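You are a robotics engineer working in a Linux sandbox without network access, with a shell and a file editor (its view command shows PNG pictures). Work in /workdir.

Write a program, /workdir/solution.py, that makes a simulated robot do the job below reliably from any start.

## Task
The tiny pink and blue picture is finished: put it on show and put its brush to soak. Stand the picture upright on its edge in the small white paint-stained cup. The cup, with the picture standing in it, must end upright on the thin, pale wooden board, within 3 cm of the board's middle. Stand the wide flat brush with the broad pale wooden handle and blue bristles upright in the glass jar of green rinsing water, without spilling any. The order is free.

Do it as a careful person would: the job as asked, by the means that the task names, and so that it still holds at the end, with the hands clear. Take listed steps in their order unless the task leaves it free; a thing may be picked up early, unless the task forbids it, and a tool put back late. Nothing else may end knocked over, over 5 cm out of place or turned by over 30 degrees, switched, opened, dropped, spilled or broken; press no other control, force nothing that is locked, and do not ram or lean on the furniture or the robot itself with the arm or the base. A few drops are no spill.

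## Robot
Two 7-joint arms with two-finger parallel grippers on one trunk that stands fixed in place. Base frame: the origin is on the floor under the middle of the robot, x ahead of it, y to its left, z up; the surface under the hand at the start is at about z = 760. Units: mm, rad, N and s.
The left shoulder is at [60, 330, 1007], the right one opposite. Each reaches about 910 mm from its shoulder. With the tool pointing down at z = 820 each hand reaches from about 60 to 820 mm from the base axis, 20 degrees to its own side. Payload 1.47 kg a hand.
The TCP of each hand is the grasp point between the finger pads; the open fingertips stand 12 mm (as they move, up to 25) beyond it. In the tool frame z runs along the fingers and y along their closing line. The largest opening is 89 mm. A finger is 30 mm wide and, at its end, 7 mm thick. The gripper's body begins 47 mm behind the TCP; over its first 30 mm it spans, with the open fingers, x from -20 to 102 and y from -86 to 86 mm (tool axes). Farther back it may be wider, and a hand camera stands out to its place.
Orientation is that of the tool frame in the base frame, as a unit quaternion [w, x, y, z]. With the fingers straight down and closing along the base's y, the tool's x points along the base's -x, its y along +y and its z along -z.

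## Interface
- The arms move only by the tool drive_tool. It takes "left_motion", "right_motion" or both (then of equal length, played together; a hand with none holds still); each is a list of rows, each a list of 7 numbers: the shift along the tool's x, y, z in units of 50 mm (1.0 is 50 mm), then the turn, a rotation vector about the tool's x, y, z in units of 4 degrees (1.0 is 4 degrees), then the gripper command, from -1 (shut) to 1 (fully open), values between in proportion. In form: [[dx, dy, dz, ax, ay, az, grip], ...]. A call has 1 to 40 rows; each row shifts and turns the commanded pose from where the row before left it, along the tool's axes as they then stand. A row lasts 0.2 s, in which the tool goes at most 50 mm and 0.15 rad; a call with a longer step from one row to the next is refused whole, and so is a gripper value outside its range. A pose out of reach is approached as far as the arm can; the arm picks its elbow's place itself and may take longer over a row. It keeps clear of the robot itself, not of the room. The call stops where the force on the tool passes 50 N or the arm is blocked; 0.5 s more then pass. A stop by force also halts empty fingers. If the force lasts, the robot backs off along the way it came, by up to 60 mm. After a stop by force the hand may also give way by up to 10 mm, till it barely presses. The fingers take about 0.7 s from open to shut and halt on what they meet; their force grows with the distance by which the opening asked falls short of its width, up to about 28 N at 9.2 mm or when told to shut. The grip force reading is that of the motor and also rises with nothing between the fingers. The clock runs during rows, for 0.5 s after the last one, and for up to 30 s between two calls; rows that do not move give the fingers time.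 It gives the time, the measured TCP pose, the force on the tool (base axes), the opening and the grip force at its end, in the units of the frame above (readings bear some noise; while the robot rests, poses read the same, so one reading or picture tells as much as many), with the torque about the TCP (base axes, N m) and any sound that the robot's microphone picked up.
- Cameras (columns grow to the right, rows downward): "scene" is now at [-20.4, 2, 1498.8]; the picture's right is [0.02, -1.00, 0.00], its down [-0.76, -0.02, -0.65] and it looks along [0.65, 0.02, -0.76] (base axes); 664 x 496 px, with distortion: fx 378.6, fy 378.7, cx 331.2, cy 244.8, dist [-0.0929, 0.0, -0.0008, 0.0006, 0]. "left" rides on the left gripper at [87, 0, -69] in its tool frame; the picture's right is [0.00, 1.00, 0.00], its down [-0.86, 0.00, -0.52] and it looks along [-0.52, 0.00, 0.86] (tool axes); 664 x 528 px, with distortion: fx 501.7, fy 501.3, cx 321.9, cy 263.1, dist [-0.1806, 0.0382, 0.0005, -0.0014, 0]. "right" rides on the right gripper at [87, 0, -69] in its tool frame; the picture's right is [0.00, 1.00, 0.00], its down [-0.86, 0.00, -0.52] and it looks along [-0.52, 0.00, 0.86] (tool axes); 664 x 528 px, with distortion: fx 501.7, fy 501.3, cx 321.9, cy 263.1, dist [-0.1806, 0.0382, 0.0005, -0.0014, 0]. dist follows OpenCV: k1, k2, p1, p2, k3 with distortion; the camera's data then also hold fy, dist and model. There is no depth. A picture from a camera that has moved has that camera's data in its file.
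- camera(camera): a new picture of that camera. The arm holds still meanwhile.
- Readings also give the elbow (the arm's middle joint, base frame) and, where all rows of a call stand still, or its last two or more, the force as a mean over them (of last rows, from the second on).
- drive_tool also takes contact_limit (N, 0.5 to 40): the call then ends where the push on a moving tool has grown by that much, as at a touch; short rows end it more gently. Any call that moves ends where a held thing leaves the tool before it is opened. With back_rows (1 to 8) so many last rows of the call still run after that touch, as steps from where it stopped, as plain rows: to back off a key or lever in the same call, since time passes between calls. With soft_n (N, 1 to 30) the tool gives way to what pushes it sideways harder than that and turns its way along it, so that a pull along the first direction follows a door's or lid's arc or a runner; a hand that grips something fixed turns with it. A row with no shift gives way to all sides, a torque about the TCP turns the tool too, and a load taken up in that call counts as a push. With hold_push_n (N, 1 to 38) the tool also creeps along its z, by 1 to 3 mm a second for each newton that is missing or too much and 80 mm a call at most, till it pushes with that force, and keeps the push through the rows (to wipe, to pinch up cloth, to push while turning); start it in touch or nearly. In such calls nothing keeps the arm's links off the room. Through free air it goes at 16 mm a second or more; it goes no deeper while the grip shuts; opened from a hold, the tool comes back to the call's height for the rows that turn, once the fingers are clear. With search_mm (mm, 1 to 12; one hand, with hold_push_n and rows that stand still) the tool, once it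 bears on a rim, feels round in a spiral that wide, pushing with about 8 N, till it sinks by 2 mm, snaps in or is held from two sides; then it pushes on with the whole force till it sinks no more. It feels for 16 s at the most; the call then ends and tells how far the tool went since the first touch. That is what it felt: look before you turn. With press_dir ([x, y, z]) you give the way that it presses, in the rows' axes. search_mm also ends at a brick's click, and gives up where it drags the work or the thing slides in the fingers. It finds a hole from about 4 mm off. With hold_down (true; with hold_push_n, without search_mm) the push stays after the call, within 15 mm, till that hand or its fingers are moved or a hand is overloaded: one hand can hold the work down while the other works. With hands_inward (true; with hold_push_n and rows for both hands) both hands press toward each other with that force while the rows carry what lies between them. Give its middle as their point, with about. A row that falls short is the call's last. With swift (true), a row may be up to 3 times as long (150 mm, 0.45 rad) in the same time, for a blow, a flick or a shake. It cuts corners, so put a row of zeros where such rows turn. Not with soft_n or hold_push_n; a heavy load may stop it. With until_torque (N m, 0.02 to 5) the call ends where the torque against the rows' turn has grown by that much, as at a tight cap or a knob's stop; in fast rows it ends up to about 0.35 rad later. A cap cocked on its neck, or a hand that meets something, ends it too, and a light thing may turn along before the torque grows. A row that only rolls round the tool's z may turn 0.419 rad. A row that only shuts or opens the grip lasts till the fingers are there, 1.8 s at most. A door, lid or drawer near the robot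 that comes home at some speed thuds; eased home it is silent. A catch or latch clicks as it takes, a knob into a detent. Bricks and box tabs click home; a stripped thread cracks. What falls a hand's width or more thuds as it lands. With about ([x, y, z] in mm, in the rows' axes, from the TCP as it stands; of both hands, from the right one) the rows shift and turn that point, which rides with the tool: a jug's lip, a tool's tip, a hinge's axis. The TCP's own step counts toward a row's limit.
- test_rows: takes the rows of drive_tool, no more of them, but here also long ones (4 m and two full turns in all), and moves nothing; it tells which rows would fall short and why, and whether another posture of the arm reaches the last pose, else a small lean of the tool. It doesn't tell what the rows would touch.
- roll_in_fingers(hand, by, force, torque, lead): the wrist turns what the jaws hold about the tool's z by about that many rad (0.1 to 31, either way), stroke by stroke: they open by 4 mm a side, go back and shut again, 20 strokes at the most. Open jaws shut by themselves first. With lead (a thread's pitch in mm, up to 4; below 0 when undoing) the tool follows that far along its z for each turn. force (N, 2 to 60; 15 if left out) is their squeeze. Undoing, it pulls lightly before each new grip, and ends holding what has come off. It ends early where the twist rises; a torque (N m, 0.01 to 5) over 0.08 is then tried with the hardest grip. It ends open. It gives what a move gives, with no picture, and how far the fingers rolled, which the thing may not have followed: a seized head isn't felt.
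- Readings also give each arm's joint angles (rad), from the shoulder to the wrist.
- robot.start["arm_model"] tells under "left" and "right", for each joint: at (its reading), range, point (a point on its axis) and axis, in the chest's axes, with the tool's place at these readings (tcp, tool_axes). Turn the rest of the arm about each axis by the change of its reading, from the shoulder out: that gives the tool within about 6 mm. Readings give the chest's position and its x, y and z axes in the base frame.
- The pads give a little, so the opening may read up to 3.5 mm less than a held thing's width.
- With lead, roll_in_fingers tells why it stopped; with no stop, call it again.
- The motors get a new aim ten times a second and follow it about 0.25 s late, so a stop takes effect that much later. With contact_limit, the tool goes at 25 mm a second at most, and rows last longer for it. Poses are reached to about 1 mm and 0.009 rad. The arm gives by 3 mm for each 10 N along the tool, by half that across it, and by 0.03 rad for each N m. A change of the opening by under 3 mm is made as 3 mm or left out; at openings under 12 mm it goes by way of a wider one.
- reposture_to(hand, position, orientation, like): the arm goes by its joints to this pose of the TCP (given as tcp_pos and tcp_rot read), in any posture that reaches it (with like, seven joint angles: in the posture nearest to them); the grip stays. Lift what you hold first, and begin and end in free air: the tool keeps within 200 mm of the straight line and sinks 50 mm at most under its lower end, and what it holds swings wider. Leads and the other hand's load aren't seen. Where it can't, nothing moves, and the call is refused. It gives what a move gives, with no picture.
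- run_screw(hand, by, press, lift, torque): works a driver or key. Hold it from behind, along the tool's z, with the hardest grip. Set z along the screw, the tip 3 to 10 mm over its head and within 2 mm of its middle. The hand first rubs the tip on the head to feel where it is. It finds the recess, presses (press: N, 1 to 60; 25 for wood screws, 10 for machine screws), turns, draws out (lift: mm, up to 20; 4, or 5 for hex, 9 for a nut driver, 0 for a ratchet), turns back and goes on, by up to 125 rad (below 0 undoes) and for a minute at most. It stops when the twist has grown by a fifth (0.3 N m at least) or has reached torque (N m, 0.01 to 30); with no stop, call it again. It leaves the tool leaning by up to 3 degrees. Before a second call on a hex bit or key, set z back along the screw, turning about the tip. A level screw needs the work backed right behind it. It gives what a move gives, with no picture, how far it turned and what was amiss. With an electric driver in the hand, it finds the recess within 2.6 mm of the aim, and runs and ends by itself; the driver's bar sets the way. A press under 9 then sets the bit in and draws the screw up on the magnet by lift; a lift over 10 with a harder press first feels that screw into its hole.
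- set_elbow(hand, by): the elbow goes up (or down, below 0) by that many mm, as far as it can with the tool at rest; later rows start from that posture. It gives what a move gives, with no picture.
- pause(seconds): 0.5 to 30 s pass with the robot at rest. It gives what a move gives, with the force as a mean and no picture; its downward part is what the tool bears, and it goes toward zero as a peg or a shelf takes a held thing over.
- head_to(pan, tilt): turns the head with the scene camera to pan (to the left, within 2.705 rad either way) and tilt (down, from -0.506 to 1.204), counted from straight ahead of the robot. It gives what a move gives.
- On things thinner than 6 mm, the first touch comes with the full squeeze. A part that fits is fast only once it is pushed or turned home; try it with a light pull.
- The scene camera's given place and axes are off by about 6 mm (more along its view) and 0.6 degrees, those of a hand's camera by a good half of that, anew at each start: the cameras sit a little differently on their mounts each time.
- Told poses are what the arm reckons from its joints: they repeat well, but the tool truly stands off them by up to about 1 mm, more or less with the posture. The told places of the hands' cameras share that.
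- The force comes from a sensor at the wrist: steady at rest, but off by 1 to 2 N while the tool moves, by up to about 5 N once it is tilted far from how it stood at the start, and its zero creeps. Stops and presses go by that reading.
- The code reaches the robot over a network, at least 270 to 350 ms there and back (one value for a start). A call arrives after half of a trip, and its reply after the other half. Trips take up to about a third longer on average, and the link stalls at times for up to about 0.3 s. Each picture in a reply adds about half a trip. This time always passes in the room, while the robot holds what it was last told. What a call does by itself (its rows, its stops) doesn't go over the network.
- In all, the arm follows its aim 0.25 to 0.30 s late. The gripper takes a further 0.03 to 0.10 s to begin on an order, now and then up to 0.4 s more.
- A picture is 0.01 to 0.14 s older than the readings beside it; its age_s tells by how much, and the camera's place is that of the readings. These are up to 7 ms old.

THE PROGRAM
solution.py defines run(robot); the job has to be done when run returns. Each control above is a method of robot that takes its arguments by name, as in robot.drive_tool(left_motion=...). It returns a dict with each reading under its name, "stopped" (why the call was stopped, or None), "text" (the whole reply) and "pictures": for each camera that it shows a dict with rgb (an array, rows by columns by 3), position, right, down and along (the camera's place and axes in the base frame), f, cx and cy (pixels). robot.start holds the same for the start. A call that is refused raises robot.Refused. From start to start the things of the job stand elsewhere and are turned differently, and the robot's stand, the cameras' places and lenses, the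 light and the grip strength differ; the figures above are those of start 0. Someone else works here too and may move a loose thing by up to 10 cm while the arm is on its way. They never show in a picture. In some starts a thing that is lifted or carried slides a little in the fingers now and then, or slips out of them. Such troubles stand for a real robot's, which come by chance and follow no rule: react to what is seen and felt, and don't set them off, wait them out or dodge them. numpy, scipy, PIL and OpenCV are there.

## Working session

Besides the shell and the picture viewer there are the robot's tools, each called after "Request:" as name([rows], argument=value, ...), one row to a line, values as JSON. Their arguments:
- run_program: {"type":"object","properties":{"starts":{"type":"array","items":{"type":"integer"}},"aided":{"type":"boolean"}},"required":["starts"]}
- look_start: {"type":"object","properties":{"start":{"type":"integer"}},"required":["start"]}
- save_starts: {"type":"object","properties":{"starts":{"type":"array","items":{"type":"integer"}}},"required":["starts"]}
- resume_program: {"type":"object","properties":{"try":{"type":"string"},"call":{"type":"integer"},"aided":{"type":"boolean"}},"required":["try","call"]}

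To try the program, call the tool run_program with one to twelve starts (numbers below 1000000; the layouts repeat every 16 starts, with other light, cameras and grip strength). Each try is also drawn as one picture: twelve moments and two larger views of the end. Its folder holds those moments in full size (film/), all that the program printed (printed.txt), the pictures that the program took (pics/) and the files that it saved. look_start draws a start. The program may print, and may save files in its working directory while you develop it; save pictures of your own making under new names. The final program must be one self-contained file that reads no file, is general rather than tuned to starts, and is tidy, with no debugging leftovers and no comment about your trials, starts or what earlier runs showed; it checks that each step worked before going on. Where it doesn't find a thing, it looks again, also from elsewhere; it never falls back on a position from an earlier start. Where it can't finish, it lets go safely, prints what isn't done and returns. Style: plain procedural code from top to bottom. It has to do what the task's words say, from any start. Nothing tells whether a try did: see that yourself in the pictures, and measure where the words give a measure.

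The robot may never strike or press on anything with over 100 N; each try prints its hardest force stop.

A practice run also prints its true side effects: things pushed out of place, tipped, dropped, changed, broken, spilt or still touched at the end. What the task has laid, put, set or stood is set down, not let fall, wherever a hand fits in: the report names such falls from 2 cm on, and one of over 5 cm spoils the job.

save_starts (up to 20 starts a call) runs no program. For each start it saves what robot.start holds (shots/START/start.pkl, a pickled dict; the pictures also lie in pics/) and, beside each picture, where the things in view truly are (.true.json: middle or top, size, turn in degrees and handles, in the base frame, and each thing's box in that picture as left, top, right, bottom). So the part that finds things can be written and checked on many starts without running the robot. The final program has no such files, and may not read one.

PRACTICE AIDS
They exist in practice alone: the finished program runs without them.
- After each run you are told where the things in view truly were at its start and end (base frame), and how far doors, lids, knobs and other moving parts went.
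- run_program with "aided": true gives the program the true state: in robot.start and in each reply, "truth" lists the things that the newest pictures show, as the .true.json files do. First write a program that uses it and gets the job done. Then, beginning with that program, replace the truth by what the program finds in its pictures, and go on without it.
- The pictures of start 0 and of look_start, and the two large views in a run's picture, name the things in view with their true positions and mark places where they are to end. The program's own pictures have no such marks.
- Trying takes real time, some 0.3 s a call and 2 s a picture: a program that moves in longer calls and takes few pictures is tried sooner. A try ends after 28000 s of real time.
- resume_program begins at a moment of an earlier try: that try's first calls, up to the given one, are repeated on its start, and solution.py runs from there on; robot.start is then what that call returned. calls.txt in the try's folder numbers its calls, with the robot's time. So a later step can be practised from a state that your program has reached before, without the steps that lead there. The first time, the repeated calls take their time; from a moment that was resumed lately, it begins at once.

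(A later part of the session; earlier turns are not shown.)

```bash
cd /workdir && wc -l solution.py dev/part*.py && cat dev/mk.sh && cat dev/part1.py
```

```text
  820 solution.py
  255 dev/part1.py
  325 dev/part2.py
  240 dev/part3.py
 1640 total
#!/bin/bash
cd /workdir/dev
cat part1.py part2.py part3.py > core.py
if [ "$1" = final ]; then cp core.py ../solution.py; else cat core.py footer.py $1 > ../solution.py; fi
python -c "import ast;ast.parse(open('/workdir/solution.py').read())" && wc -l core.py
"""Stand the picture tile in the cup, the cup on the board, and the brush in the jar.

The cup goes to the board first. The tile and the brush lie flat, so one hand picks each of them up
from above and tilts it, and the other hand takes it by its upper end and lowers it into its vessel.
Lengths are in mm and angles in rad. The pose of a thing is (x, y, height of its top face, yaw).
"""
from contextlib import suppress
from types import SimpleNamespace

import cv2
import numpy as np
from scipy import ndimage
from scipy.spatial.transform import Rotation

TABLE = 760.0
TABLE_TINT = np.array([1.07, 1.0, 0.855])
DOWN = np.array([0.0, 0.0, -1.0])
SIDE = {"left": 1.0, "right": -1.0}
OTHER = {"left": "right", "right": "left"}

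# How each thing looks: the size and height of the face that is sought (for the jar, its water), the
# depth and taper of the wall under that face, the picture channel in which its outline stands out,
# the score of a clear match, the yaws to try in degrees, and its colour patches as (colour, range
# along it, range to each side).
LOOKS = {
    "board": dict(size=(120, 80), top=9, wall=(0, 1), edge="warmth", clear=0.33, yaws=range(0, 180, 4),
                  patches=[("wood", (-54, 54), (29, 35))]),
    "cup": dict(size=(64.5,), top=60, wall=(60, 0.7), edge="paleness", clear=0.45, yaws=[0],
                patches=[("white", (-20, 20), (7, 20))]),
    "brush": dict(size=(148, 16), top=6, wall=(0, 1), edge="value", clear=0.35, yaws=range(0, 360, 3),
                  patches=[("wood", (-68, 18), (0, 3)), ("white", (30, 48), (0, 3)), ("blue", (59, 69), (0, 3))]),
    "tile": dict(size=(68, 40), top=4, wall=(0, 1), edge="b", clear=0.28, yaws=range(0, 180, 6),
                 patches=[("blue", (-28, 28), (0, 3)), ("pink", (-28, 28), (14, 17))]),
    "jar": dict(size=(77,), top=56, wall=(50, 1), edge="g", clear=0.3, yaws=[0],
                patches=[("water", (-25, 25), (8, 25))]),
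}
FAINT = 0.1  # the score that is enough to see a thing again at its last place
CELL = 2.0

# How the flat things are held: their measures, how far below the middle the first hand may grip, how
# much of the upper end the second hand takes, and the lean at which they are left in their vessel.
FLAT = {
    "tile": dict(length=68, width=41, thick=4, grips=(12,), overlap=20, lean=0.0),
    "brush": dict(length=148, width=16, thick=6, grips=(5, -22, 32), overlap=30, lean=0.19),
}
# The vessels' rim and inner floor, counted from the face that is sought.
VESSELS = {"cup": dict(rim=0, floor=-56), "jar": dict(rim=49, floor=-51)}
GOALS = {"cup": "board", "tile": "cup", "brush": "jar"}

SHOULDER = {"left": (60.0, 330.0), "right": (60.0, -330.0)}
PARKED_JOINTS = [0.2, -0.8, -0.6, 2.4, -0.4, 1.4, 0.4]
HOVER = 955.0  # at this height a hand and what it carries flat pass over the work
HIGH = 1020.0  # and at this height over the tall things behind it
HANDOVER_SPOTS = [(x, y, 945.0) for x in (400, 450, 500) for y in range(-80, 121, 40)]
SEARCH_SPOTS = [(x, y) for x in (450, 300, 600) for y in (0, 180, -180)]
CUP_OPENING, CUP_WIDTH, CUP_SQUEEZE = 80.0, 61.5, 57.0
CUP_CARRY = 845.0  # the cup is carried low, round the jar
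TRIES = 6


class Setback(Exception):
    """A step did not work out; the job goes on from a new look at the table."""


# ---------------------------------------------------------------- geometry

def wrap(angle):
    return (angle + np.pi) % (2 * np.pi) - np.pi


def heading(yaw):
    return np.array([np.cos(yaw), np.sin(yaw), 0.0])


def spin(yaw):
    return np.array([[np.cos(yaw), -np.sin(yaw)], [np.sin(yaw), np.cos(yaw)]])


def at_height(xy, z):
    """One point or many, put at height z."""
    xy = np.asarray(xy, float)[..., :2]
    return np.concatenate([xy, np.full_like(xy[..., :1], z)], -1)


def apart(a, b):
    return np.hypot(a[0] - b[0], a[1] - b[1])


def turn(rotation_vector):
    return Rotation.from_rotvec(rotation_vector).as_matrix()


def turn_between(a, b):
    return Rotation.from_matrix(a.T @ b).as_rotvec()


def axes(x, z):
    return np.column_stack([x, np.cross(z, x), z])


def tool_axes(yaw, lean=(0.0, 0.0, 0.0)):
    """A tool that points down with its camera side toward yaw, then leaned by a rotation vector."""
    return turn(lean) @ axes(heading(yaw), DOWN)


def yaw_and_lean(rot):
    normal = np.cross(DOWN, rot[:, 2])
    lean = normal / np.sinc(np.arccos(np.clip(DOWN @ rot[:, 2], -1, 1)) / np.pi)
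    x = turn(-lean) @ rot[:, 0]
    return np.arctan2(x[1], x[0]), lean


def bearing(hand, point):
    return np.arctan2(point[1] - SHOULDER[hand][1], point[0] - SHOULDER[hand][0])


def fingertip(opening):
    """How far the fingertips stand beyond the TCP."""
    return np.interp(opening, [0, 16, 40, 56, 72, 89], [24.6, 24.8, 23.7, 21.4, 17.6, 12.0])


def beside(name, pose, points):
    """Level distance of points from a thing's outline; below zero inside it."""
    half = np.array(LOOKS[name]["size"]) / 2
    local = (np.asarray(points)[..., :2] - pose[:2]) @ spin(pose[3])
    if len(half) == 1:
        return np.linalg.norm(local, axis=-1) - half[0]
    excess = abs(local) - half
    return np.linalg.norm(np.maximum(excess, 0), axis=-1) + np.minimum(excess.max(-1), 0)


# ---------------------------------------------------------------- pictures

def ramp(x, zero, one):
    return np.clip((x - zero) / (one - zero), 0, 1)


def white_balance(pic):
    """Gains that undo a camera's colour cast, from a picture whose dark parts are the table."""
    pixels = cv2.GaussianBlur(pic["rgb"].astype(np.float32), (0, 0), 1.5).reshape(-1, 3)
    value = pixels.max(1)
    low, high = np.percentile(value, (5, 30))
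    dark = pixels[(value >= low) & (value <= high)].mean(0) + 5
    return (TABLE_TINT * dark[1] / dark) ** 0.85


def add_channels(pic, gains):
    """Add the edge channels and a map from 0 to 1 for each colour; glare may hide a glossy colour."""
    balanced = np.where(pic["rgb"] < 250, np.minimum(pic["rgb"] * gains, 255), 255)
    r, g, b = cv2.split(cv2.GaussianBlur(balanced.astype(np.float32), (0, 0), 0.6))
    value, least = np.maximum(np.maximum(r, g), b), np.minimum(np.minimum(r, g), b)
    red, blue = np.log((r + 5) / (g + 5)), np.log((b + 5) / (g + 5))
    glare = 0.5 * ramp(least, 170, 230)
    return dict(
        pic, g=g, b=2 * b, value=value, paleness=2 * least - value, warmth=1.4 * r - b,
        wood=ramp(r - b, 28, 50) * ramp(red, -0.06, 0.0) * ramp(blue, -0.12, -0.22),
        blue=np.maximum(glare, ramp(b - r, 4, 16) * ramp(blue, -0.08, 0.0)),
        pink=np.maximum(glare, ramp(red, 0.0, 0.08) * ramp(blue, -0.26, -0.16) * ramp(r, 40, 60)),
        water=np.maximum(glare, ramp(red, -0.05, -0.13) * ramp(red, -0.55, -0.42) * ramp(blue, -0.4, -0.3)
                         * ramp(blue, 0.0, -0.07) * ramp(g, 45, 70)),
        white=ramp(least, 35, 55) * ramp(abs(red), 0.2, 0.12) * ramp(blue, -0.32, -0.22))


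def sample(pic, channel, points, outside=0.0):
    """A channel's values where the camera sees a two-dimensional array of points."""
    rays = points - pic["position"]
    depth = np.maximum(rays @ pic["along"], 1.0)
    x, y = rays @ pic["right"] / depth, rays @ pic["down"] / depth
    k1, k2, p1, p2, k3 = pic["dist"]
    r2 = np.minimum(x * x + y * y, 2.0)
    gain = 1 + r2 * (k1 + r2 * (k2 + r2 * k3))
    u = pic["cx"] + pic["f"] * (x * gain + 2 * p1 * x * y + p2 * (r2 + 2 * x * x))
    v = pic["cy"] + pic["fy"] * (y * gain + p1 * (r2 + 2 * y * y) + 2 * p2 * x * y)
    return cv2.remap(pic[channel], u.astype(np.float32), v.astype(np.float32), cv2.INTER_LINEAR, borderValue=outside)


def outline(name):
    """Points round a thing's top face, from its middle, and their outward normals."""
    half = np.array(LOOKS[name]["size"]) / 2
    if len(half) == 1:
        normals = np.array([heading(a)[:2] for a in np.radians(range(0, 360, 5))])
        return half * normals, normals
    points, normals = [], []
    for normal in np.array([(1.0, 0.0), (0.0, 1.0), (-1.0, 0.0), (0.0, -1.0)]):
        extent = half @ abs(normal[::-1]) - 3
        for t in np.linspace(-extent, extent, 10 + int(extent / 5)):
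            points.append(normal * half + t * normal[::-1])
            normals.append(normal)
    return np.array(points), np.array(normals)


def rough_matches(pic, name, centre, span):
    """The few best poses within span of centre by colours and outline, each with its colour score."""
    looks = LOOKS[name]
    n = int((span + np.linalg.norm(looks["size"]) / 2) / CELL) + 3
    shifts = np.dstack(np.mgrid[-n:n + 1, -n:n + 1]) * CELL
    grid = at_height(shifts + centre[:2], centre[2])
    patches = [(sample(pic, colour, grid),
                np.array([(u, side * v) for u in np.linspace(*along, 6) for v in across for side in (1, -1)]))
               for colour, along, across in looks["patches"]]
    slope = np.nan_to_num(np.gradient(cv2.GaussianBlur(sample(pic, looks["edge"], grid, np.nan), (5, 5), 0.9)))
    slope /= np.hypot(*slope) + 3
    likely = cv2.blur(patches[0][0], (int(min(looks["size"]) / CELL),) * 2) > 0.15
    cells = np.flatnonzero(likely & (abs(shifts).max(2) <= span))
    rim, normals = outline(name)

    def under(image, xy, yaw):
        return image.take(cells[:, None] + np.rint(xy @ spin(yaw).T / CELL).astype(int) @ (2 * n + 1, 1))

    best = np.zeros((3, likely.size))
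    for yaw in np.radians(looks["yaws"]):
        colour = np.prod([under(image, xy, yaw).mean(1) for image, xy in patches], 0)
        edge = -sum(under(slope[k], rim, yaw) @ (normals @ spin(yaw)[k]) for k in (0, 1)) / len(rim)
        better = colour * edge > best[0, cells]
        best[:, cells[better]] = np.array([colour * edge, colour, np.full(len(cells), yaw)])[:, better]
    score = best[0].reshape(likely.shape)
    peaks = np.flatnonzero((score == ndimage.maximum_filter(score, 9)) & (score > 0.03))
    return [(np.r_[grid.reshape(-1, 3)[i], best[2, i]], best[1, i]) for i in peaks[np.argsort(-best[0, peaks])][:8]]


def fit_outline(pic, name, guess):
    """Fit a thing's silhouette to the picture's edges; gives its pose and the share of it that fits."""
    looks, eye, pose = LOOKS[name], pic["position"], np.array(guess, float)
    depth, taper = looks["wall"]
    pixel = np.linalg.norm(pose[:3] - eye) / pic["f"]
    near = max(1.3, pixel)
    stiffness = np.array([0.02, 0.02, 4.0 if pic["calibrated"] else (0.3 * pixel) ** 2, 50.0])
    for window in (6, 4, 3, 3):
        arms, normals = (a @ spin(pose[3]).T for a in outline(name))
        height = eye[2] - pose[2]
        top = pose[:2] + arms
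        foot = eye[:2] + (pose[:2] + taper * arms - eye[:2]) * height / (height + depth)
        wall_shows = ((foot - top) * normals).sum(1, keepdims=True) > 0
        points = np.where(wall_shows, foot, top)
        plain = ~wall_shows[:, 0] | (name != "jar")  # the jar's rings and label hide the near side of its water

        offsets = np.arange(-window - 2 * pixel, window + 2 * pixel, max(0.3, pixel / 2))
        lines = points[:, None] + offsets[:, None] * normals[:, None]
        tangents = (normals @ spin(np.pi / 2).T)[:, None]
        profiles = np.mean([sample(pic, looks["edge"], at_height(lines + t * tangents, pose[2]), np.nan)
                            for t in (-1, 0, 1)], 0)
        fall = np.nan_to_num(-ndimage.gaussian_filter1d(profiles, 1.5, axis=1, order=1, mode="nearest"))
        steepest = fall.argmax(1)
        strong = plain & (fall.max(1) > 2.5) & (steepest > 0) & (steepest < len(offsets) - 1)

        effect = np.c_[normals, ((points - eye[:2]) * normals).sum(1) / height, -(arms * tangents[:, 0]).sum(1)]
        effect *= np.where(wall_shows, height / (height + depth), 1)
        change = np.zeros(4)
        for slack in (4, 2, 1, 1, 0.7):
            miss = offsets[steepest] - effect @ change
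            weighted = effect.T * strong / (1 + (miss / (slack * near)) ** 2) ** 2
            change = np.linalg.solve(weighted @ effect + np.diag(stiffness),
                                     weighted @ offsets[steepest] + stiffness * (guess - pose))
        pose += change
    return pose, np.mean(strong & (abs(miss) < near), where=plain)
```

```bash
cd /workdir && cat dev/part2.py
```

```text
# ---------------------------------------------------------------- motion

def measured(job, hand):
    w, x, y, z = job.readings[hand + "_tcp_rot"]
    return np.array(job.readings[hand + "_tcp_pos"], float), Rotation.from_quat([x, y, z, w]).as_matrix()


def check_grip(job, hand):
    """Raise if the fingers have lost what they held."""
    if hand in job.grips:
        name, width = job.grips[hand]
        if abs(job.readings[hand + "_width"] - width) > 2.5:
            del job.grips[hand]
            raise Setback(f"the {name} has slipped in the {hand} hand")


def drive(job, hand, point, rot, step=40.0, **options):
    """Drive straight toward a pose, never swinging the camera past the shoulder; tells if it got there."""
    point = np.asarray(point, float)
    start, start_rot = job.aim[hand]
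    (yaw0, lean0), (yaw1, lean1) = yaw_and_lean(start_rot), yaw_and_lean(rot)
    wound = bearing(hand, start) + SIDE[hand] * job.readings[hand + "_joint angles"][6]
    yaw0 = wound + wrap(yaw0 - wound)
    yaw1 = bearing(hand, point) + wrap(yaw1 - bearing(hand, point))
    count = 1 + int(max(np.linalg.norm(point - start) / step, (abs(yaw1 - yaw0) + np.linalg.norm(lean1 - lean0)) / 0.14))
    poses = [(start + t * (point - start), tool_axes(yaw0 + t * (yaw1 - yaw0), lean0 + t * (lean1 - lean0)))
             for t in np.linspace(0, 1, count + 1)]
    rows = np.array([[*(rot_a.T @ (b - a) / 50), *(np.degrees(turn_between(rot_a, rot_b)) / 4),
                      job.opening[hand] / 44.5 - 1] for (a, rot_a), (b, rot_b) in zip(poses, poses[1:])])
    for first in range(0, count, 40):
        job.readings = job.robot.drive_tool(**{hand + "_motion": rows[first:first + 40].tolist()}, **options)
        if job.readings["stopped"]:
            break
    now, now_rot = measured(job, hand)
    shift, twist = now - point, turn_between(rot, now_rot)
    arrived = not job.readings["stopped"] and np.linalg.norm(shift) < 3.5 and np.linalg.norm(twist) < 0.04
    # Rows count from the commanded pose, which the readings give only with noise.
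    job.aim[hand] = (point + shift / 2, rot @ turn(twist / 2)) if arrived else (now, now_rot)
    check_grip(job, hand)
    return arrived


def move(job, hand, point, rot, step=40.0):
    """Go through free air, and make sure of having arrived."""
    if not drive(job, hand, point, rot, step):
        if job.readings["stopped"] or not drive(job, hand, point, rot, step):
            raise Setback(f"the {hand} hand did not get to {np.round(point)}")


def feel(job, hand, point, rot, step, force, leeway=0.0):
    """Creep toward a pose; tells if it touched, which it may only within leeway of the pose."""
    for _ in range(2):
        if drive(job, hand, point, rot, step, contact_limit=force):
            return False
        if job.readings["stopped"] and np.linalg.norm(job.aim[hand][0] - point) < leeway:
            return True
    raise Setback(f"the {hand} hand was stopped early at {np.round(job.aim[hand][0])}")


def set_fingers(job, hand, opening):
    job.opening[hand] = opening
    job.readings = job.robot.drive_tool(**{hand + "_motion": [[0, 0, 0, 0, 0, 0, opening / 44.5 - 1]]})
    return job.readings[hand + "_width"]


def grip(job, hand, name, width, squeeze=0.0):
    """Close the fingers toward squeeze; they have to come to rest at the thing's width."""
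    opening = job.opening[hand]
    if abs(set_fingers(job, hand, squeeze) - width) > 2.5:
        set_fingers(job, hand, opening)
        raise Setback(f"the {hand} hand did not get hold of the {name}")
    job.grips[hand] = (name, width)


def release(job, hand, opening):
    job.grips.pop(hand, None)
    if set_fingers(job, hand, opening) < opening - 4:
        set_fingers(job, hand, opening)


def back_off(job, hand, distance):
    point, rot = job.aim[hand]
    move(job, hand, point - distance * rot[:, 2], rot, 15)


def rise(job, hand, height=HOVER):
    point, rot = job.aim[hand]
    if point[2] < height - 5:
        drive(job, hand, at_height(point, height), rot, 20)


def park(job, hand):
    """Take a hand to its own side, out of the other's way and the head's view, and undo its elbow's drift."""
    berth = np.array([300.0, 520.0 * SIDE[hand], HIGH])
    if apart(job.aim[hand][0], berth) > 20:
        rise(job, hand)
        arrived = drive(job, hand, berth, tool_axes(bearing(hand, berth)))
        if arrived and abs(job.readings[hand + "_elbow"][1] - SHOULDER[hand][1]) > 100:
            with suppress(job.robot.Refused):
                job.readings = job.robot.reposture_to(hand=hand, position=job.readings[hand + "_tcp_pos"],
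                                                      orientation=job.readings[hand + "_tcp_rot"], like=PARKED_JOINTS)
            job.aim[hand] = measured(job, hand)


# ---------------------------------------------------------------- looking

def look(job, camera):
    pic = job.robot.camera(camera=camera)["pictures"][camera]
    pic = dict(pic, **{key: np.array(pic[key], float) for key in ("position", "right", "down", "along")})
    pic["calibrated"] = camera in job.camera_shift
    if pic["calibrated"]:
        pic["position"] += measured(job, camera)[1] @ job.camera_shift[camera]
    return add_channels(pic, job.gains[camera])


def on_board(job, point):
    return "board" in job.at and beside("board", job.at["board"], point) < 0


def resting_height(job, name, point):
    """The height of a thing's top where it rests at point, on the table or on the board."""
    return TABLE + LOOKS[name]["top"] + (LOOKS["board"]["top"] if name != "board" and on_board(job, point) else 0)


def matches(job, pic, name, centre, span):
    """Where a thing may rest within span of centre, as (score from 0 to 1, pose), the best first."""
    eye, found = pic["position"], []
    for guess, colour in rough_matches(pic, name, at_height(centre, resting_height(job, name, centre)), span):
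        guess[:3] = eye + (guess[:3] - eye) * (resting_height(job, name, guess) - eye[2]) / (guess[2] - eye[2])
        pose, fit = fit_outline(pic, name, guess)
        found.append((colour * fit ** 2, pose))
    return sorted((match for match in found if match[0] >= FAINT), key=lambda match: -match[0])


def spot(job, pic, name, centre, span):
    """The pose of a thing within span of centre, or None; a faint match counts only at its last place."""
    for score, pose in matches(job, pic, name, centre, span)[:1]:
        last = job.at.get(name)
        if name == "tile" and last is not None:  # it looks the same from both ends
            pose[3] = last[3] + wrap(2 * (pose[3] - last[3])) / 2
        leeway = 6 + 0.03 * np.linalg.norm(pose[:3] - pic["position"])
        if score >= LOOKS[name]["clear"] or last is not None and apart(pose, last) < leeway:
            return pose
    return None


def view_from(job, hand, point, rot, height):
    """Go over a point, as near as the arm reaches with ease, and take a picture."""
    park(job, OTHER[hand])
    rise(job, hand, height)
    excess = max(0, apart(point, SHOULDER[hand]) - 650)
    drive(job, hand, at_height(point, height) - excess * heading(bearing(hand, point)), rot)
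    return look(job, hand)


def close_look(job, hand, name, guess, rot, height=HOVER):
    """Measure a thing from above, changing the viewpoint if glare hides it or it is off centre."""
    for shift in ((25, 0, 0), (0, 55, 0), (0, -55, 0), (-30, 0, 0)):
        point = guess[:3] + rot @ np.subtract(shift, (0, 0, height - guess[2]))
        pose = spot(job, view_from(job, hand, point, rot, height), name, guess, 130)
        if pose is not None:
            job.at[name] = pose
            if apart(pose, guess) < 25:
                return pose
            guess = pose
    raise Setback(f"the {name} is not where it was seen")


def confirm(job, hand, name):
    """Make sure from where the hand is that a thing is still in its place, and give that place."""
    pose = spot(job, look(job, hand), name, job.at[name], 110)
    if pose is None or apart(pose, job.at[name]) > 10:
        raise Setback(f"the {name} is no longer in its place")
    return pose


def nearer_hand(point):
    return min(SIDE, key=lambda hand: apart(point, SHOULDER[hand]))


def guesses(job, name, overview):
    """Where a thing may be: its last place, what the head sees, then what the hands see all over the table."""
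    if name in job.at:
        yield job.at[name]
    for _, pose in matches(job, overview, name, (480, 40), 360)[:3]:
        yield pose
    for point in SEARCH_SPOTS:
        hand = nearer_hand(point)
        pic = view_from(job, hand, point, tool_axes(bearing(hand, point)), HIGH)
        for _, pose in matches(job, pic, name, point, 180)[:1]:
            yield pose


def locate(job, name, overview):
    """Unless a thing stands in its vessel or the head sees it at its last place, seek it with the hand cameras."""
    if name in job.stood or name in job.at and spot(job, overview, name, job.at[name], 24) is not None:
        return
    for guess in guesses(job, name, overview):
        hand = nearer_hand(guess)
        with suppress(Setback):
            close_look(job, hand, name, guess, tool_axes(bearing(hand, guess)), HIGH)
            return
    job.at.pop(name, None)


def calibrate(job, hand):
    """Find how the hand's camera sits off its given place, by seeing one thing from three sides."""
    for name in sorted(job.at, key=lambda name: abs(apart(job.at[name], SHOULDER[hand]) - 450)):
        terms, errors, place = [], [], job.at[name]
        for swing in np.array([2.1, 0.0, -2.1]) * np.copysign(1, SIDE[hand] * job.readings[hand + "_joint angles"][6]):
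            rot = tool_axes(bearing(hand, place) + swing)
            pose = spot(job, view_from(job, hand, place[:3] + 25 * rot[:, 0], rot, HOVER), name, place, 50)
            if pose is not None:
                terms.append(np.c_[-measured(job, hand)[1], np.eye(3, 2)])
                errors.append(pose[:3] - (0, 0, resting_height(job, name, pose)))
        if len(terms) >= 2:
            solution = np.linalg.lstsq(np.vstack(terms), np.hstack(errors), rcond=None)[0]
            if abs(np.vstack(terms) @ solution - np.hstack(errors)).max() < 3.5 and np.linalg.norm(solution[:3]) < 16:
                job.camera_shift[hand] = solution[:3]
                return


def survey(job):
    """Clear the head's view and bring the places of all things up to date."""
    for hand in SIDE:
        park(job, hand)
    overview = look(job, "scene")
    for name in ("board", "cup", "brush"):
        locate(job, name, overview)
    for hand in SIDE:
        if hand not in job.camera_shift:
            calibrate(job, hand)
    for name in ("tile", "jar"):
        locate(job, name, overview)


def need(job, *names):
    for name in names:
        if name not in job.at:
            raise Setback(f"the {name} is nowhere to be seen")


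# ---------------------------------------------------------------- choosing hand and way

def hand_shape(opening):
    """Corner points of the fingers, their links, the gripper's body and the camera, in the tool frame."""
    finger, link = opening / 2 + 12, 51 + 0.39 * opening
    corners = [(15, opening / 2 + 8, fingertip(opening)), (0, opening / 2 + 8, fingertip(opening)), (15, finger, -20),
               (10, (finger + link) / 2, -33), (10, link, -45), (22, 52, -47), (22, 0, -47), (35, 52, -130)]
    camera = [(110, 0, -75), (90, 13, -62), (90, -13, -62), (60, 0, -100)]
    return np.array([(i * x, j * y, z) for x, y, z in corners for i in (1, -1) for j in (1, -1)] + camera)


def summit(job, name):
    """The height of a thing together with what may stand in it."""
    inside = [FLAT[n]["length"] + VESSELS[name]["floor"] for n in job.stood if GOALS[n] == name]
    return job.at[name][2] + max([VESSELS[name]["rim"] if name in VESSELS else 0] + inside)


def clearance(job, points, skip):
    """The least gap between points and the things not in skip. Behind far things there may be tall clutter."""
    gaps = [np.maximum(beside(name, pose, points) - 2, points[:, 2] - summit(job, name)).min()
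            for name, pose in job.at.items() if name not in skip]
    back = max([640] + [job.at[name][0] + 50 for name in skip])
    return min(gaps + [25, 12 + (back - points[:, 0].max()) / 2])


def ease(hand, point, yaw=None):
    """Zero or less: how well an arm reaches a point, with its camera side toward yaw."""
    distance = apart(point, SHOULDER[hand])
    swing = 0 if yaw is None else abs(np.degrees(wrap(yaw - bearing(hand, point))))
    return -0.005 * distance + 0.1 * min(0, 620 - distance) + 2 * min(0, 680 - distance) + 3 * min(0, 162 - swing)


def plan_cup(job):
    """The hand, its camera's swing from the arm's bearing, and the point by way of which the cup goes."""
    cup, board = job.at["cup"][:3], job.at["board"][:3]
    shape = np.vstack([hand_shape(CUP_OPENING), [33 * heading(a) for a in np.radians(range(0, 360, 45))]])
    places, plans = np.array(list(job.at.values()))[:, :3], []
    for hand in SIDE:
        for swing in np.radians(range(-160, 161, 10)):
            for detour in (0, -80, 80, -160, 160):
                via = (cup + board) / 2 + detour * heading(np.arctan2(*(board - cup)[1::-1]) + np.pi / 2)
                via = np.clip(via, places.min(0), places.max(0))  # outside the work area lies clutter
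                way = [cup - (0, 0, 2), *at_height(np.linspace([cup, via], [via, board], 6).reshape(-1, 3), CUP_CARRY),
                       board + (0, 0, 58)]
                points = np.vstack([p + shape @ tool_axes(bearing(hand, p) + swing).T for p in way])
                merit = clearance(job, points, ["cup", "board"]) + sum(ease(hand, p) for p in (cup, via, board))
                plans.append((merit - 0.02 * abs(detour) - 0.5 * abs(swing), hand, swing, via))
    return max(plans, key=lambda plan: plan[0])[1:]


def flat_grip(pose, plan):
    """The TCP's place and yaw for a planned grip on a flat thing."""
    toward = pose[3] + np.pi * plan.reverse
    return pose[:3] + plan.offset * heading(toward), toward + np.pi * plan.camera_up


def plan_flat(job, name):
    """Choose the hand that picks a flat thing up, whether its rear end is to go down first, how far
    below the middle it is gripped, and whether the camera is on the side of the upper end."""
    pose, opening = job.at[name], FLAT[name]["width"] + 16
    tips = resting_height(job, name, pose) - LOOKS[name]["top"] + fingertip(opening)
    skip = [name, "board"] if on_board(job, pose) else [name]

    def merit(plan):
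        point, yaw = flat_grip(pose, plan)
        room = clearance(job, at_height(point, tips) + hand_shape(opening) @ tool_axes(yaw).T, skip)
        reach = ease(plan.hand, point, yaw) + ease(OTHER[plan.hand], job.at[GOALS[name]])
        return room + reach - 8 * plan.camera_up - 0.3 * abs(plan.offset)

    return max((SimpleNamespace(hand=hand, reverse=reverse, offset=offset, camera_up=camera_up)
                for hand in SIDE for reverse in range(2 if name == "tile" else 1)
                for offset in FLAT[name]["grips"] for camera_up in range(2)), key=merit)


def plan_handover(job, origin):
    """A point between the arms where a thing that slips has bare table under it."""
    def merit(point):
        room = min(beside(name, pose, point) for name, pose in job.at.items())
        return min(room, 120) - 0.1 * apart(point, origin) - 0.1 * abs(point[1])

    return np.array(max(HANDOVER_SPOTS, key=merit))
```

```bash
cd /workdir && cat dev/part3.py
```

```text
# ---------------------------------------------------------------- steps

def move_cup(job):
    """Carry the cup to the middle of the board and set it down."""
    need(job, "jar")
    planned = job.at["cup"]
    hand, swing, via = plan_cup(job)

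    def rot_at(point):
        return tool_axes(bearing(hand, point) + swing)

    job.opening[hand] = CUP_OPENING
    close_look(job, hand, "board", job.at["board"], rot_at(job.at["board"]))
    cup = close_look(job, hand, "cup", planned, rot_at(planned))
    if apart(cup, planned) > 25:
        raise Setback("the cup has been moved")
    rim, rot = resting_height(job, "cup", cup), rot_at(cup)
    move(job, hand, at_height(cup, rim + 80), rot)
    feel(job, hand, at_height(cup, rim + 24), rot, 5, 3)
    cup = confirm(job, hand, "cup")
    feel(job, hand, at_height(cup, rim - 2), rot, 4, 3)
    grip(job, hand, "cup", CUP_WIDTH, CUP_SQUEEZE)

    job.load = SimpleNamespace(name="cup", hand=hand, origin=job.aim[hand], way=[])
    for point in (cup, via, job.at["board"]):
        job.load.way.append((at_height(point, CUP_CARRY), rot_at(point)))
        move(job, hand, *job.load.way[-1], 15)
    board = confirm(job, hand, "board")
    if not feel(job, hand, at_height(board, resting_height(job, "cup", board) - 7), rot_at(board), 1.5, 2.5, 25):
        raise Setback("the cup did not meet the board")
    release(job, hand, CUP_OPENING)
    job.load = None
    job.at["cup"] = np.r_[board[:2], resting_height(job, "cup", board), 0.0]
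    rise(job, hand)


def pick_flat(job, name):
    """Pinch a flat thing by its long edges with the fingertips just off the table, and lift it."""
    planned, width = job.at[name], FLAT[name]["width"]
    plan = plan_flat(job, name)
    hand = plan.hand
    job.opening[hand] = opening = width + 16
    pose = close_look(job, hand, name, planned, tool_axes(flat_grip(planned, plan)[1]))
    if apart(pose, planned) > 25 or abs(wrap(pose[3] - planned[3])) > 0.25:
        raise Setback(f"the {name} has been moved")
    point, yaw = flat_grip(pose, plan)
    ground = resting_height(job, name, pose) - LOOKS[name]["top"]
    move(job, hand, at_height(point, HOVER - 30), tool_axes(yaw))
    move(job, hand, at_height(point, ground + 70), tool_axes(yaw), 20)
    point, yaw = flat_grip(confirm(job, hand, name), plan)
    rot = tool_axes(yaw)
    feel(job, hand, at_height(point, ground + 36), rot, 5, 3)
    if not feel(job, hand, at_height(point, ground + fingertip(opening) - 4), rot, 1.5, 2.5, 20):
        raise Setback(f"the fingers did not meet the table beside the {name}")
    move(job, hand, at_height(point, job.aim[hand][0][2] + fingertip(width) - fingertip(opening) + 0.3), rot)
    grip(job, hand, name, width)

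    del job.at[name]
    job.load = SimpleNamespace(name=name, hand=hand, origin=job.aim[hand], way=[(at_height(point, HOVER), rot)],
                               plan=plan, handover=plan_handover(job, point))
    move(job, hand, *job.load.way[0], 15)


def hand_over(job, giver):
    """Pass the flat thing on. The hand that picked it up holds it by its edges, tilted by 45 degrees;
    the other comes along it from above and holds its upper end by the faces."""
    name, plan, first, taker = job.load.name, job.load.plan, job.load.hand, OTHER[giver]
    flat = FLAT[name]
    along, across = np.array([[0, SIDE[first], -1], [0, -SIDE[first], -1]]) / np.sqrt(2)
    by_edges = job.load.handover + (0, 20 * SIDE[first], 0)
    by_faces = (by_edges + (fingertip(flat["width"]) + 0.3 - flat["thick"] / 2) * across
                + (flat["overlap"] - fingertip(0) - flat["length"] / 2 - plan.offset) * along)
    holds = {first: (by_edges, axes(-along if plan.camera_up else along, across), flat["width"]),
             OTHER[first]: (by_faces, axes(heading(0), along), flat["thick"])}

    move(job, giver, *holds[giver][:2], 20)
    point, rot, width = holds[taker]
    job.opening[taker] = width + 26
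    move(job, taker, point - 60 * rot[:, 2], rot)
    feel(job, taker, point, rot, 5, 3)
    grip(job, taker, name, width)
    release(job, giver, holds[giver][2] + 20)
    back_off(job, giver, 70)
    park(job, giver)


def lower_into(job, hand, name):
    """Lower the thing that hangs from a hand into its vessel until it stands on the floor, and let go."""
    flat, vessel = FLAT[name], GOALS[name]
    length = flat["length"] - flat["overlap"] + fingertip(0)
    height = max(summit(job, n) for n in job.at) + 18 + length
    outward = bearing(hand, job.at[vessel])
    rot = tool_axes(outward - SIDE[hand] * np.pi / 2, flat["lean"] * np.cross(DOWN, heading(outward)))
    pose = close_look(job, hand, vessel, job.at[vessel], rot, height)
    rim, floor = (resting_height(job, vessel, pose) + VESSELS[vessel][level] for level in ("rim", "floor"))

    def tip_at(point, z):
        return at_height(point, z) - length * rot[:, 2]

    move(job, hand, tip_at(pose, height - length), rot, 20)
    feel(job, hand, tip_at(pose, rim + 18), rot, 5, 3)
    pose = confirm(job, hand, vessel)
    move(job, hand, tip_at(pose, rim + 18), rot)
    feel(job, hand, tip_at(pose, rim - 12), rot, 4, 2.5)
    confirm(job, hand, vessel)
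    foot = pose[:3] - 45 * flat["lean"] * heading(outward)
    if not feel(job, hand, tip_at(foot, floor - 12), rot, 1.5, 1.5, rim - floor - 10):
        raise Setback(f"the {name} did not meet the floor of the {vessel}")
    release(job, hand, 16)
    job.load = None
    job.stood.add(name)
    job.robot.pause(seconds=2)  # it settles between the open fingers
    back_off(job, hand, 50)


def place(job, name):
    if name == "cup":
        move_cup(job)
    else:
        need(job, name, GOALS[name])
        pick_flat(job, name)
        hand_over(job, job.load.hand)
        lower_into(job, OTHER[job.load.hand], name)


def holds_something(job, hand):
    return job.opening[hand] in (0, CUP_SQUEEZE) and job.readings[hand + "_width"] > job.opening[hand] + 2


def put_back(job):
    """Set the load down where it was picked up."""
    hand = job.load.hand
    if holds_something(job, OTHER[hand]):
        rise(job, OTHER[hand], max(summit(job, n) for n in job.at) + 18 + FLAT[job.load.name]["length"])
        hand_over(job, OTHER[hand])
    elif holds_something(job, hand):
        park(job, OTHER[hand])
    else:
        return
    for point, rot in reversed(job.load.way):
        move(job, hand, point, rot, 15)
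    point, rot = job.load.origin
    feel(job, hand, point + (0, 0, 15), rot, 5, 3, 15)
    feel(job, hand, point - (0, 0, 4), rot, 1.5, 2.5, 35)
    release(job, hand, job.readings[hand + "_width"] + 16)


def let_go(job):
    """Empty the hands without dropping anything; failing all else, set the load down where it is."""
    try:
        if job.load:
            put_back(job)
    except (Setback, job.robot.Refused) as setback:
        print("Setback:", setback)
    job.load, job.grips = None, {}
    for hand in SIDE:
        if holds_something(job, hand):
            point, rot = job.aim[hand]
            drive(job, hand, at_height(point, TABLE + 15), rot, 3, contact_limit=2.5)
            release(job, hand, job.readings[hand + "_width"] + 16)


# ---------------------------------------------------------------- checks

def cup_on_board(job):
    need(job, "cup", "board")
    if apart(job.at["cup"], job.at["board"]) > 45:
        return False
    hand = nearer_hand(job.at["board"])
    rot = tool_axes(bearing(hand, job.at["board"]))
    cup, board = (close_look(job, hand, name, job.at[name], rot) for name in ("cup", "board"))
    return apart(cup, board) < 18


def stands_inside(job, name):
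    """Tell if the tile's blue or the brush's handle shows in the mouth of its vessel, from any side."""
    vessel, colour = GOALS[name], LOOKS[name]["patches"][0][0]
    if name not in job.at:
        need(job, vessel)
        hand = nearer_hand(job.at[vessel])
        for swing in (0.0, 1.0, -1.0, -2.4):
            rot = tool_axes(bearing(hand, job.at[vessel]) + SIDE[hand] * swing)
            pic = view_from(job, hand, job.at[vessel][:3] + 30 * rot[:, 0], rot, 985)
            pose = spot(job, pic, vessel, job.at[vessel], 40)
            if pose is not None:
                disc = np.array([[r * heading(a) for r in range(2, 29)] for a in np.radians(range(0, 360, 4))])
                mouth = disc + pose[:3] + (0, 0, VESSELS[vessel]["rim"])
                if np.mean(sample(pic, colour, mouth) > 0.7) > 0.03:
                    job.stood.add(name)
                    return True
    job.stood.discard(name)
    return False


def achieve(job, name):
    """Look whether a thing is where it belongs, and take it there until it is; tells if it is."""
    while True:
        try:
            survey(job)
            if cup_on_board(job) if name == "cup" else stands_inside(job, name):
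                return True
            if job.tries[name] >= TRIES:
                return False
            job.tries[name] += 1
            place(job, name)
        except (Setback, job.robot.Refused) as setback:
            print("Setback:", setback)
            let_go(job)
            job.setbacks[name] += 1
            if job.setbacks[name] > TRIES:
                return False


def run(robot):
    job = SimpleNamespace(
        robot=robot, readings=robot.start, opening=dict.fromkeys(SIDE, 88.0),
        camera_shift={},  # per hand: where its camera truly sits, from its given place
        grips={},         # per hand: what it grips, and at what width
        load=None,        # the thing on its way: who picked it up, where, and the way back there
        at={},            # the poses of the resting things, as a hand's camera last saw them
        stood=set(),      # the things that stand in their vessel
        tries=dict.fromkeys(GOALS, 0), setbacks=dict.fromkeys(GOALS, 0))
    job.gains = {camera: white_balance(pic) for camera, pic in robot.start["pictures"].items()}
    job.aim = {hand: measured(job, hand) for hand in SIDE}
    robot.head_to(pan=0.0, tilt=0.95)

    # A later step may undo an earlier one, so go round until a whole round has had nothing to do.
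    tries_before = None
    while tries_before != job.tries:
        tries_before = dict(job.tries)
        undone = [name for name in GOALS if not achieve(job, name)]

    for hand in SIDE:
        park(job, hand)
    for name in undone:
        print(f"Not done: the {name} does not stand {'on' if name == 'cup' else 'in'} the {GOALS[name]}.")
    if not undone:
        print("Done: the picture stands in the cup on the board, and the brush in the jar.")
```

```bash
cd /workdir/dev && python - <<'EOF'
s=open('part2.py').read()
old="""    count = 1 + int(max(np.linalg.norm(point - start) / step, (abs(yaw1 - yaw0) + np.linalg.norm(lean1 - lean0)) / 0.14))
"""
new="""    angle = abs(yaw1 - yaw0) + np.linalg.norm(lean1 - lean0)
    count = 1 + int(max(np.linalg.norm(point - start) / step, angle / 0.14))
"""
assert old in s
open('part2.py','w').write(s.replace(old,new))
EOF
./mk.sh final; awk 'length>120' ../solution.py; python -m pyflakes ../solution.py 2>&1 | head
```

```text
821 core.py
python3.13: No module named pyflakes
```

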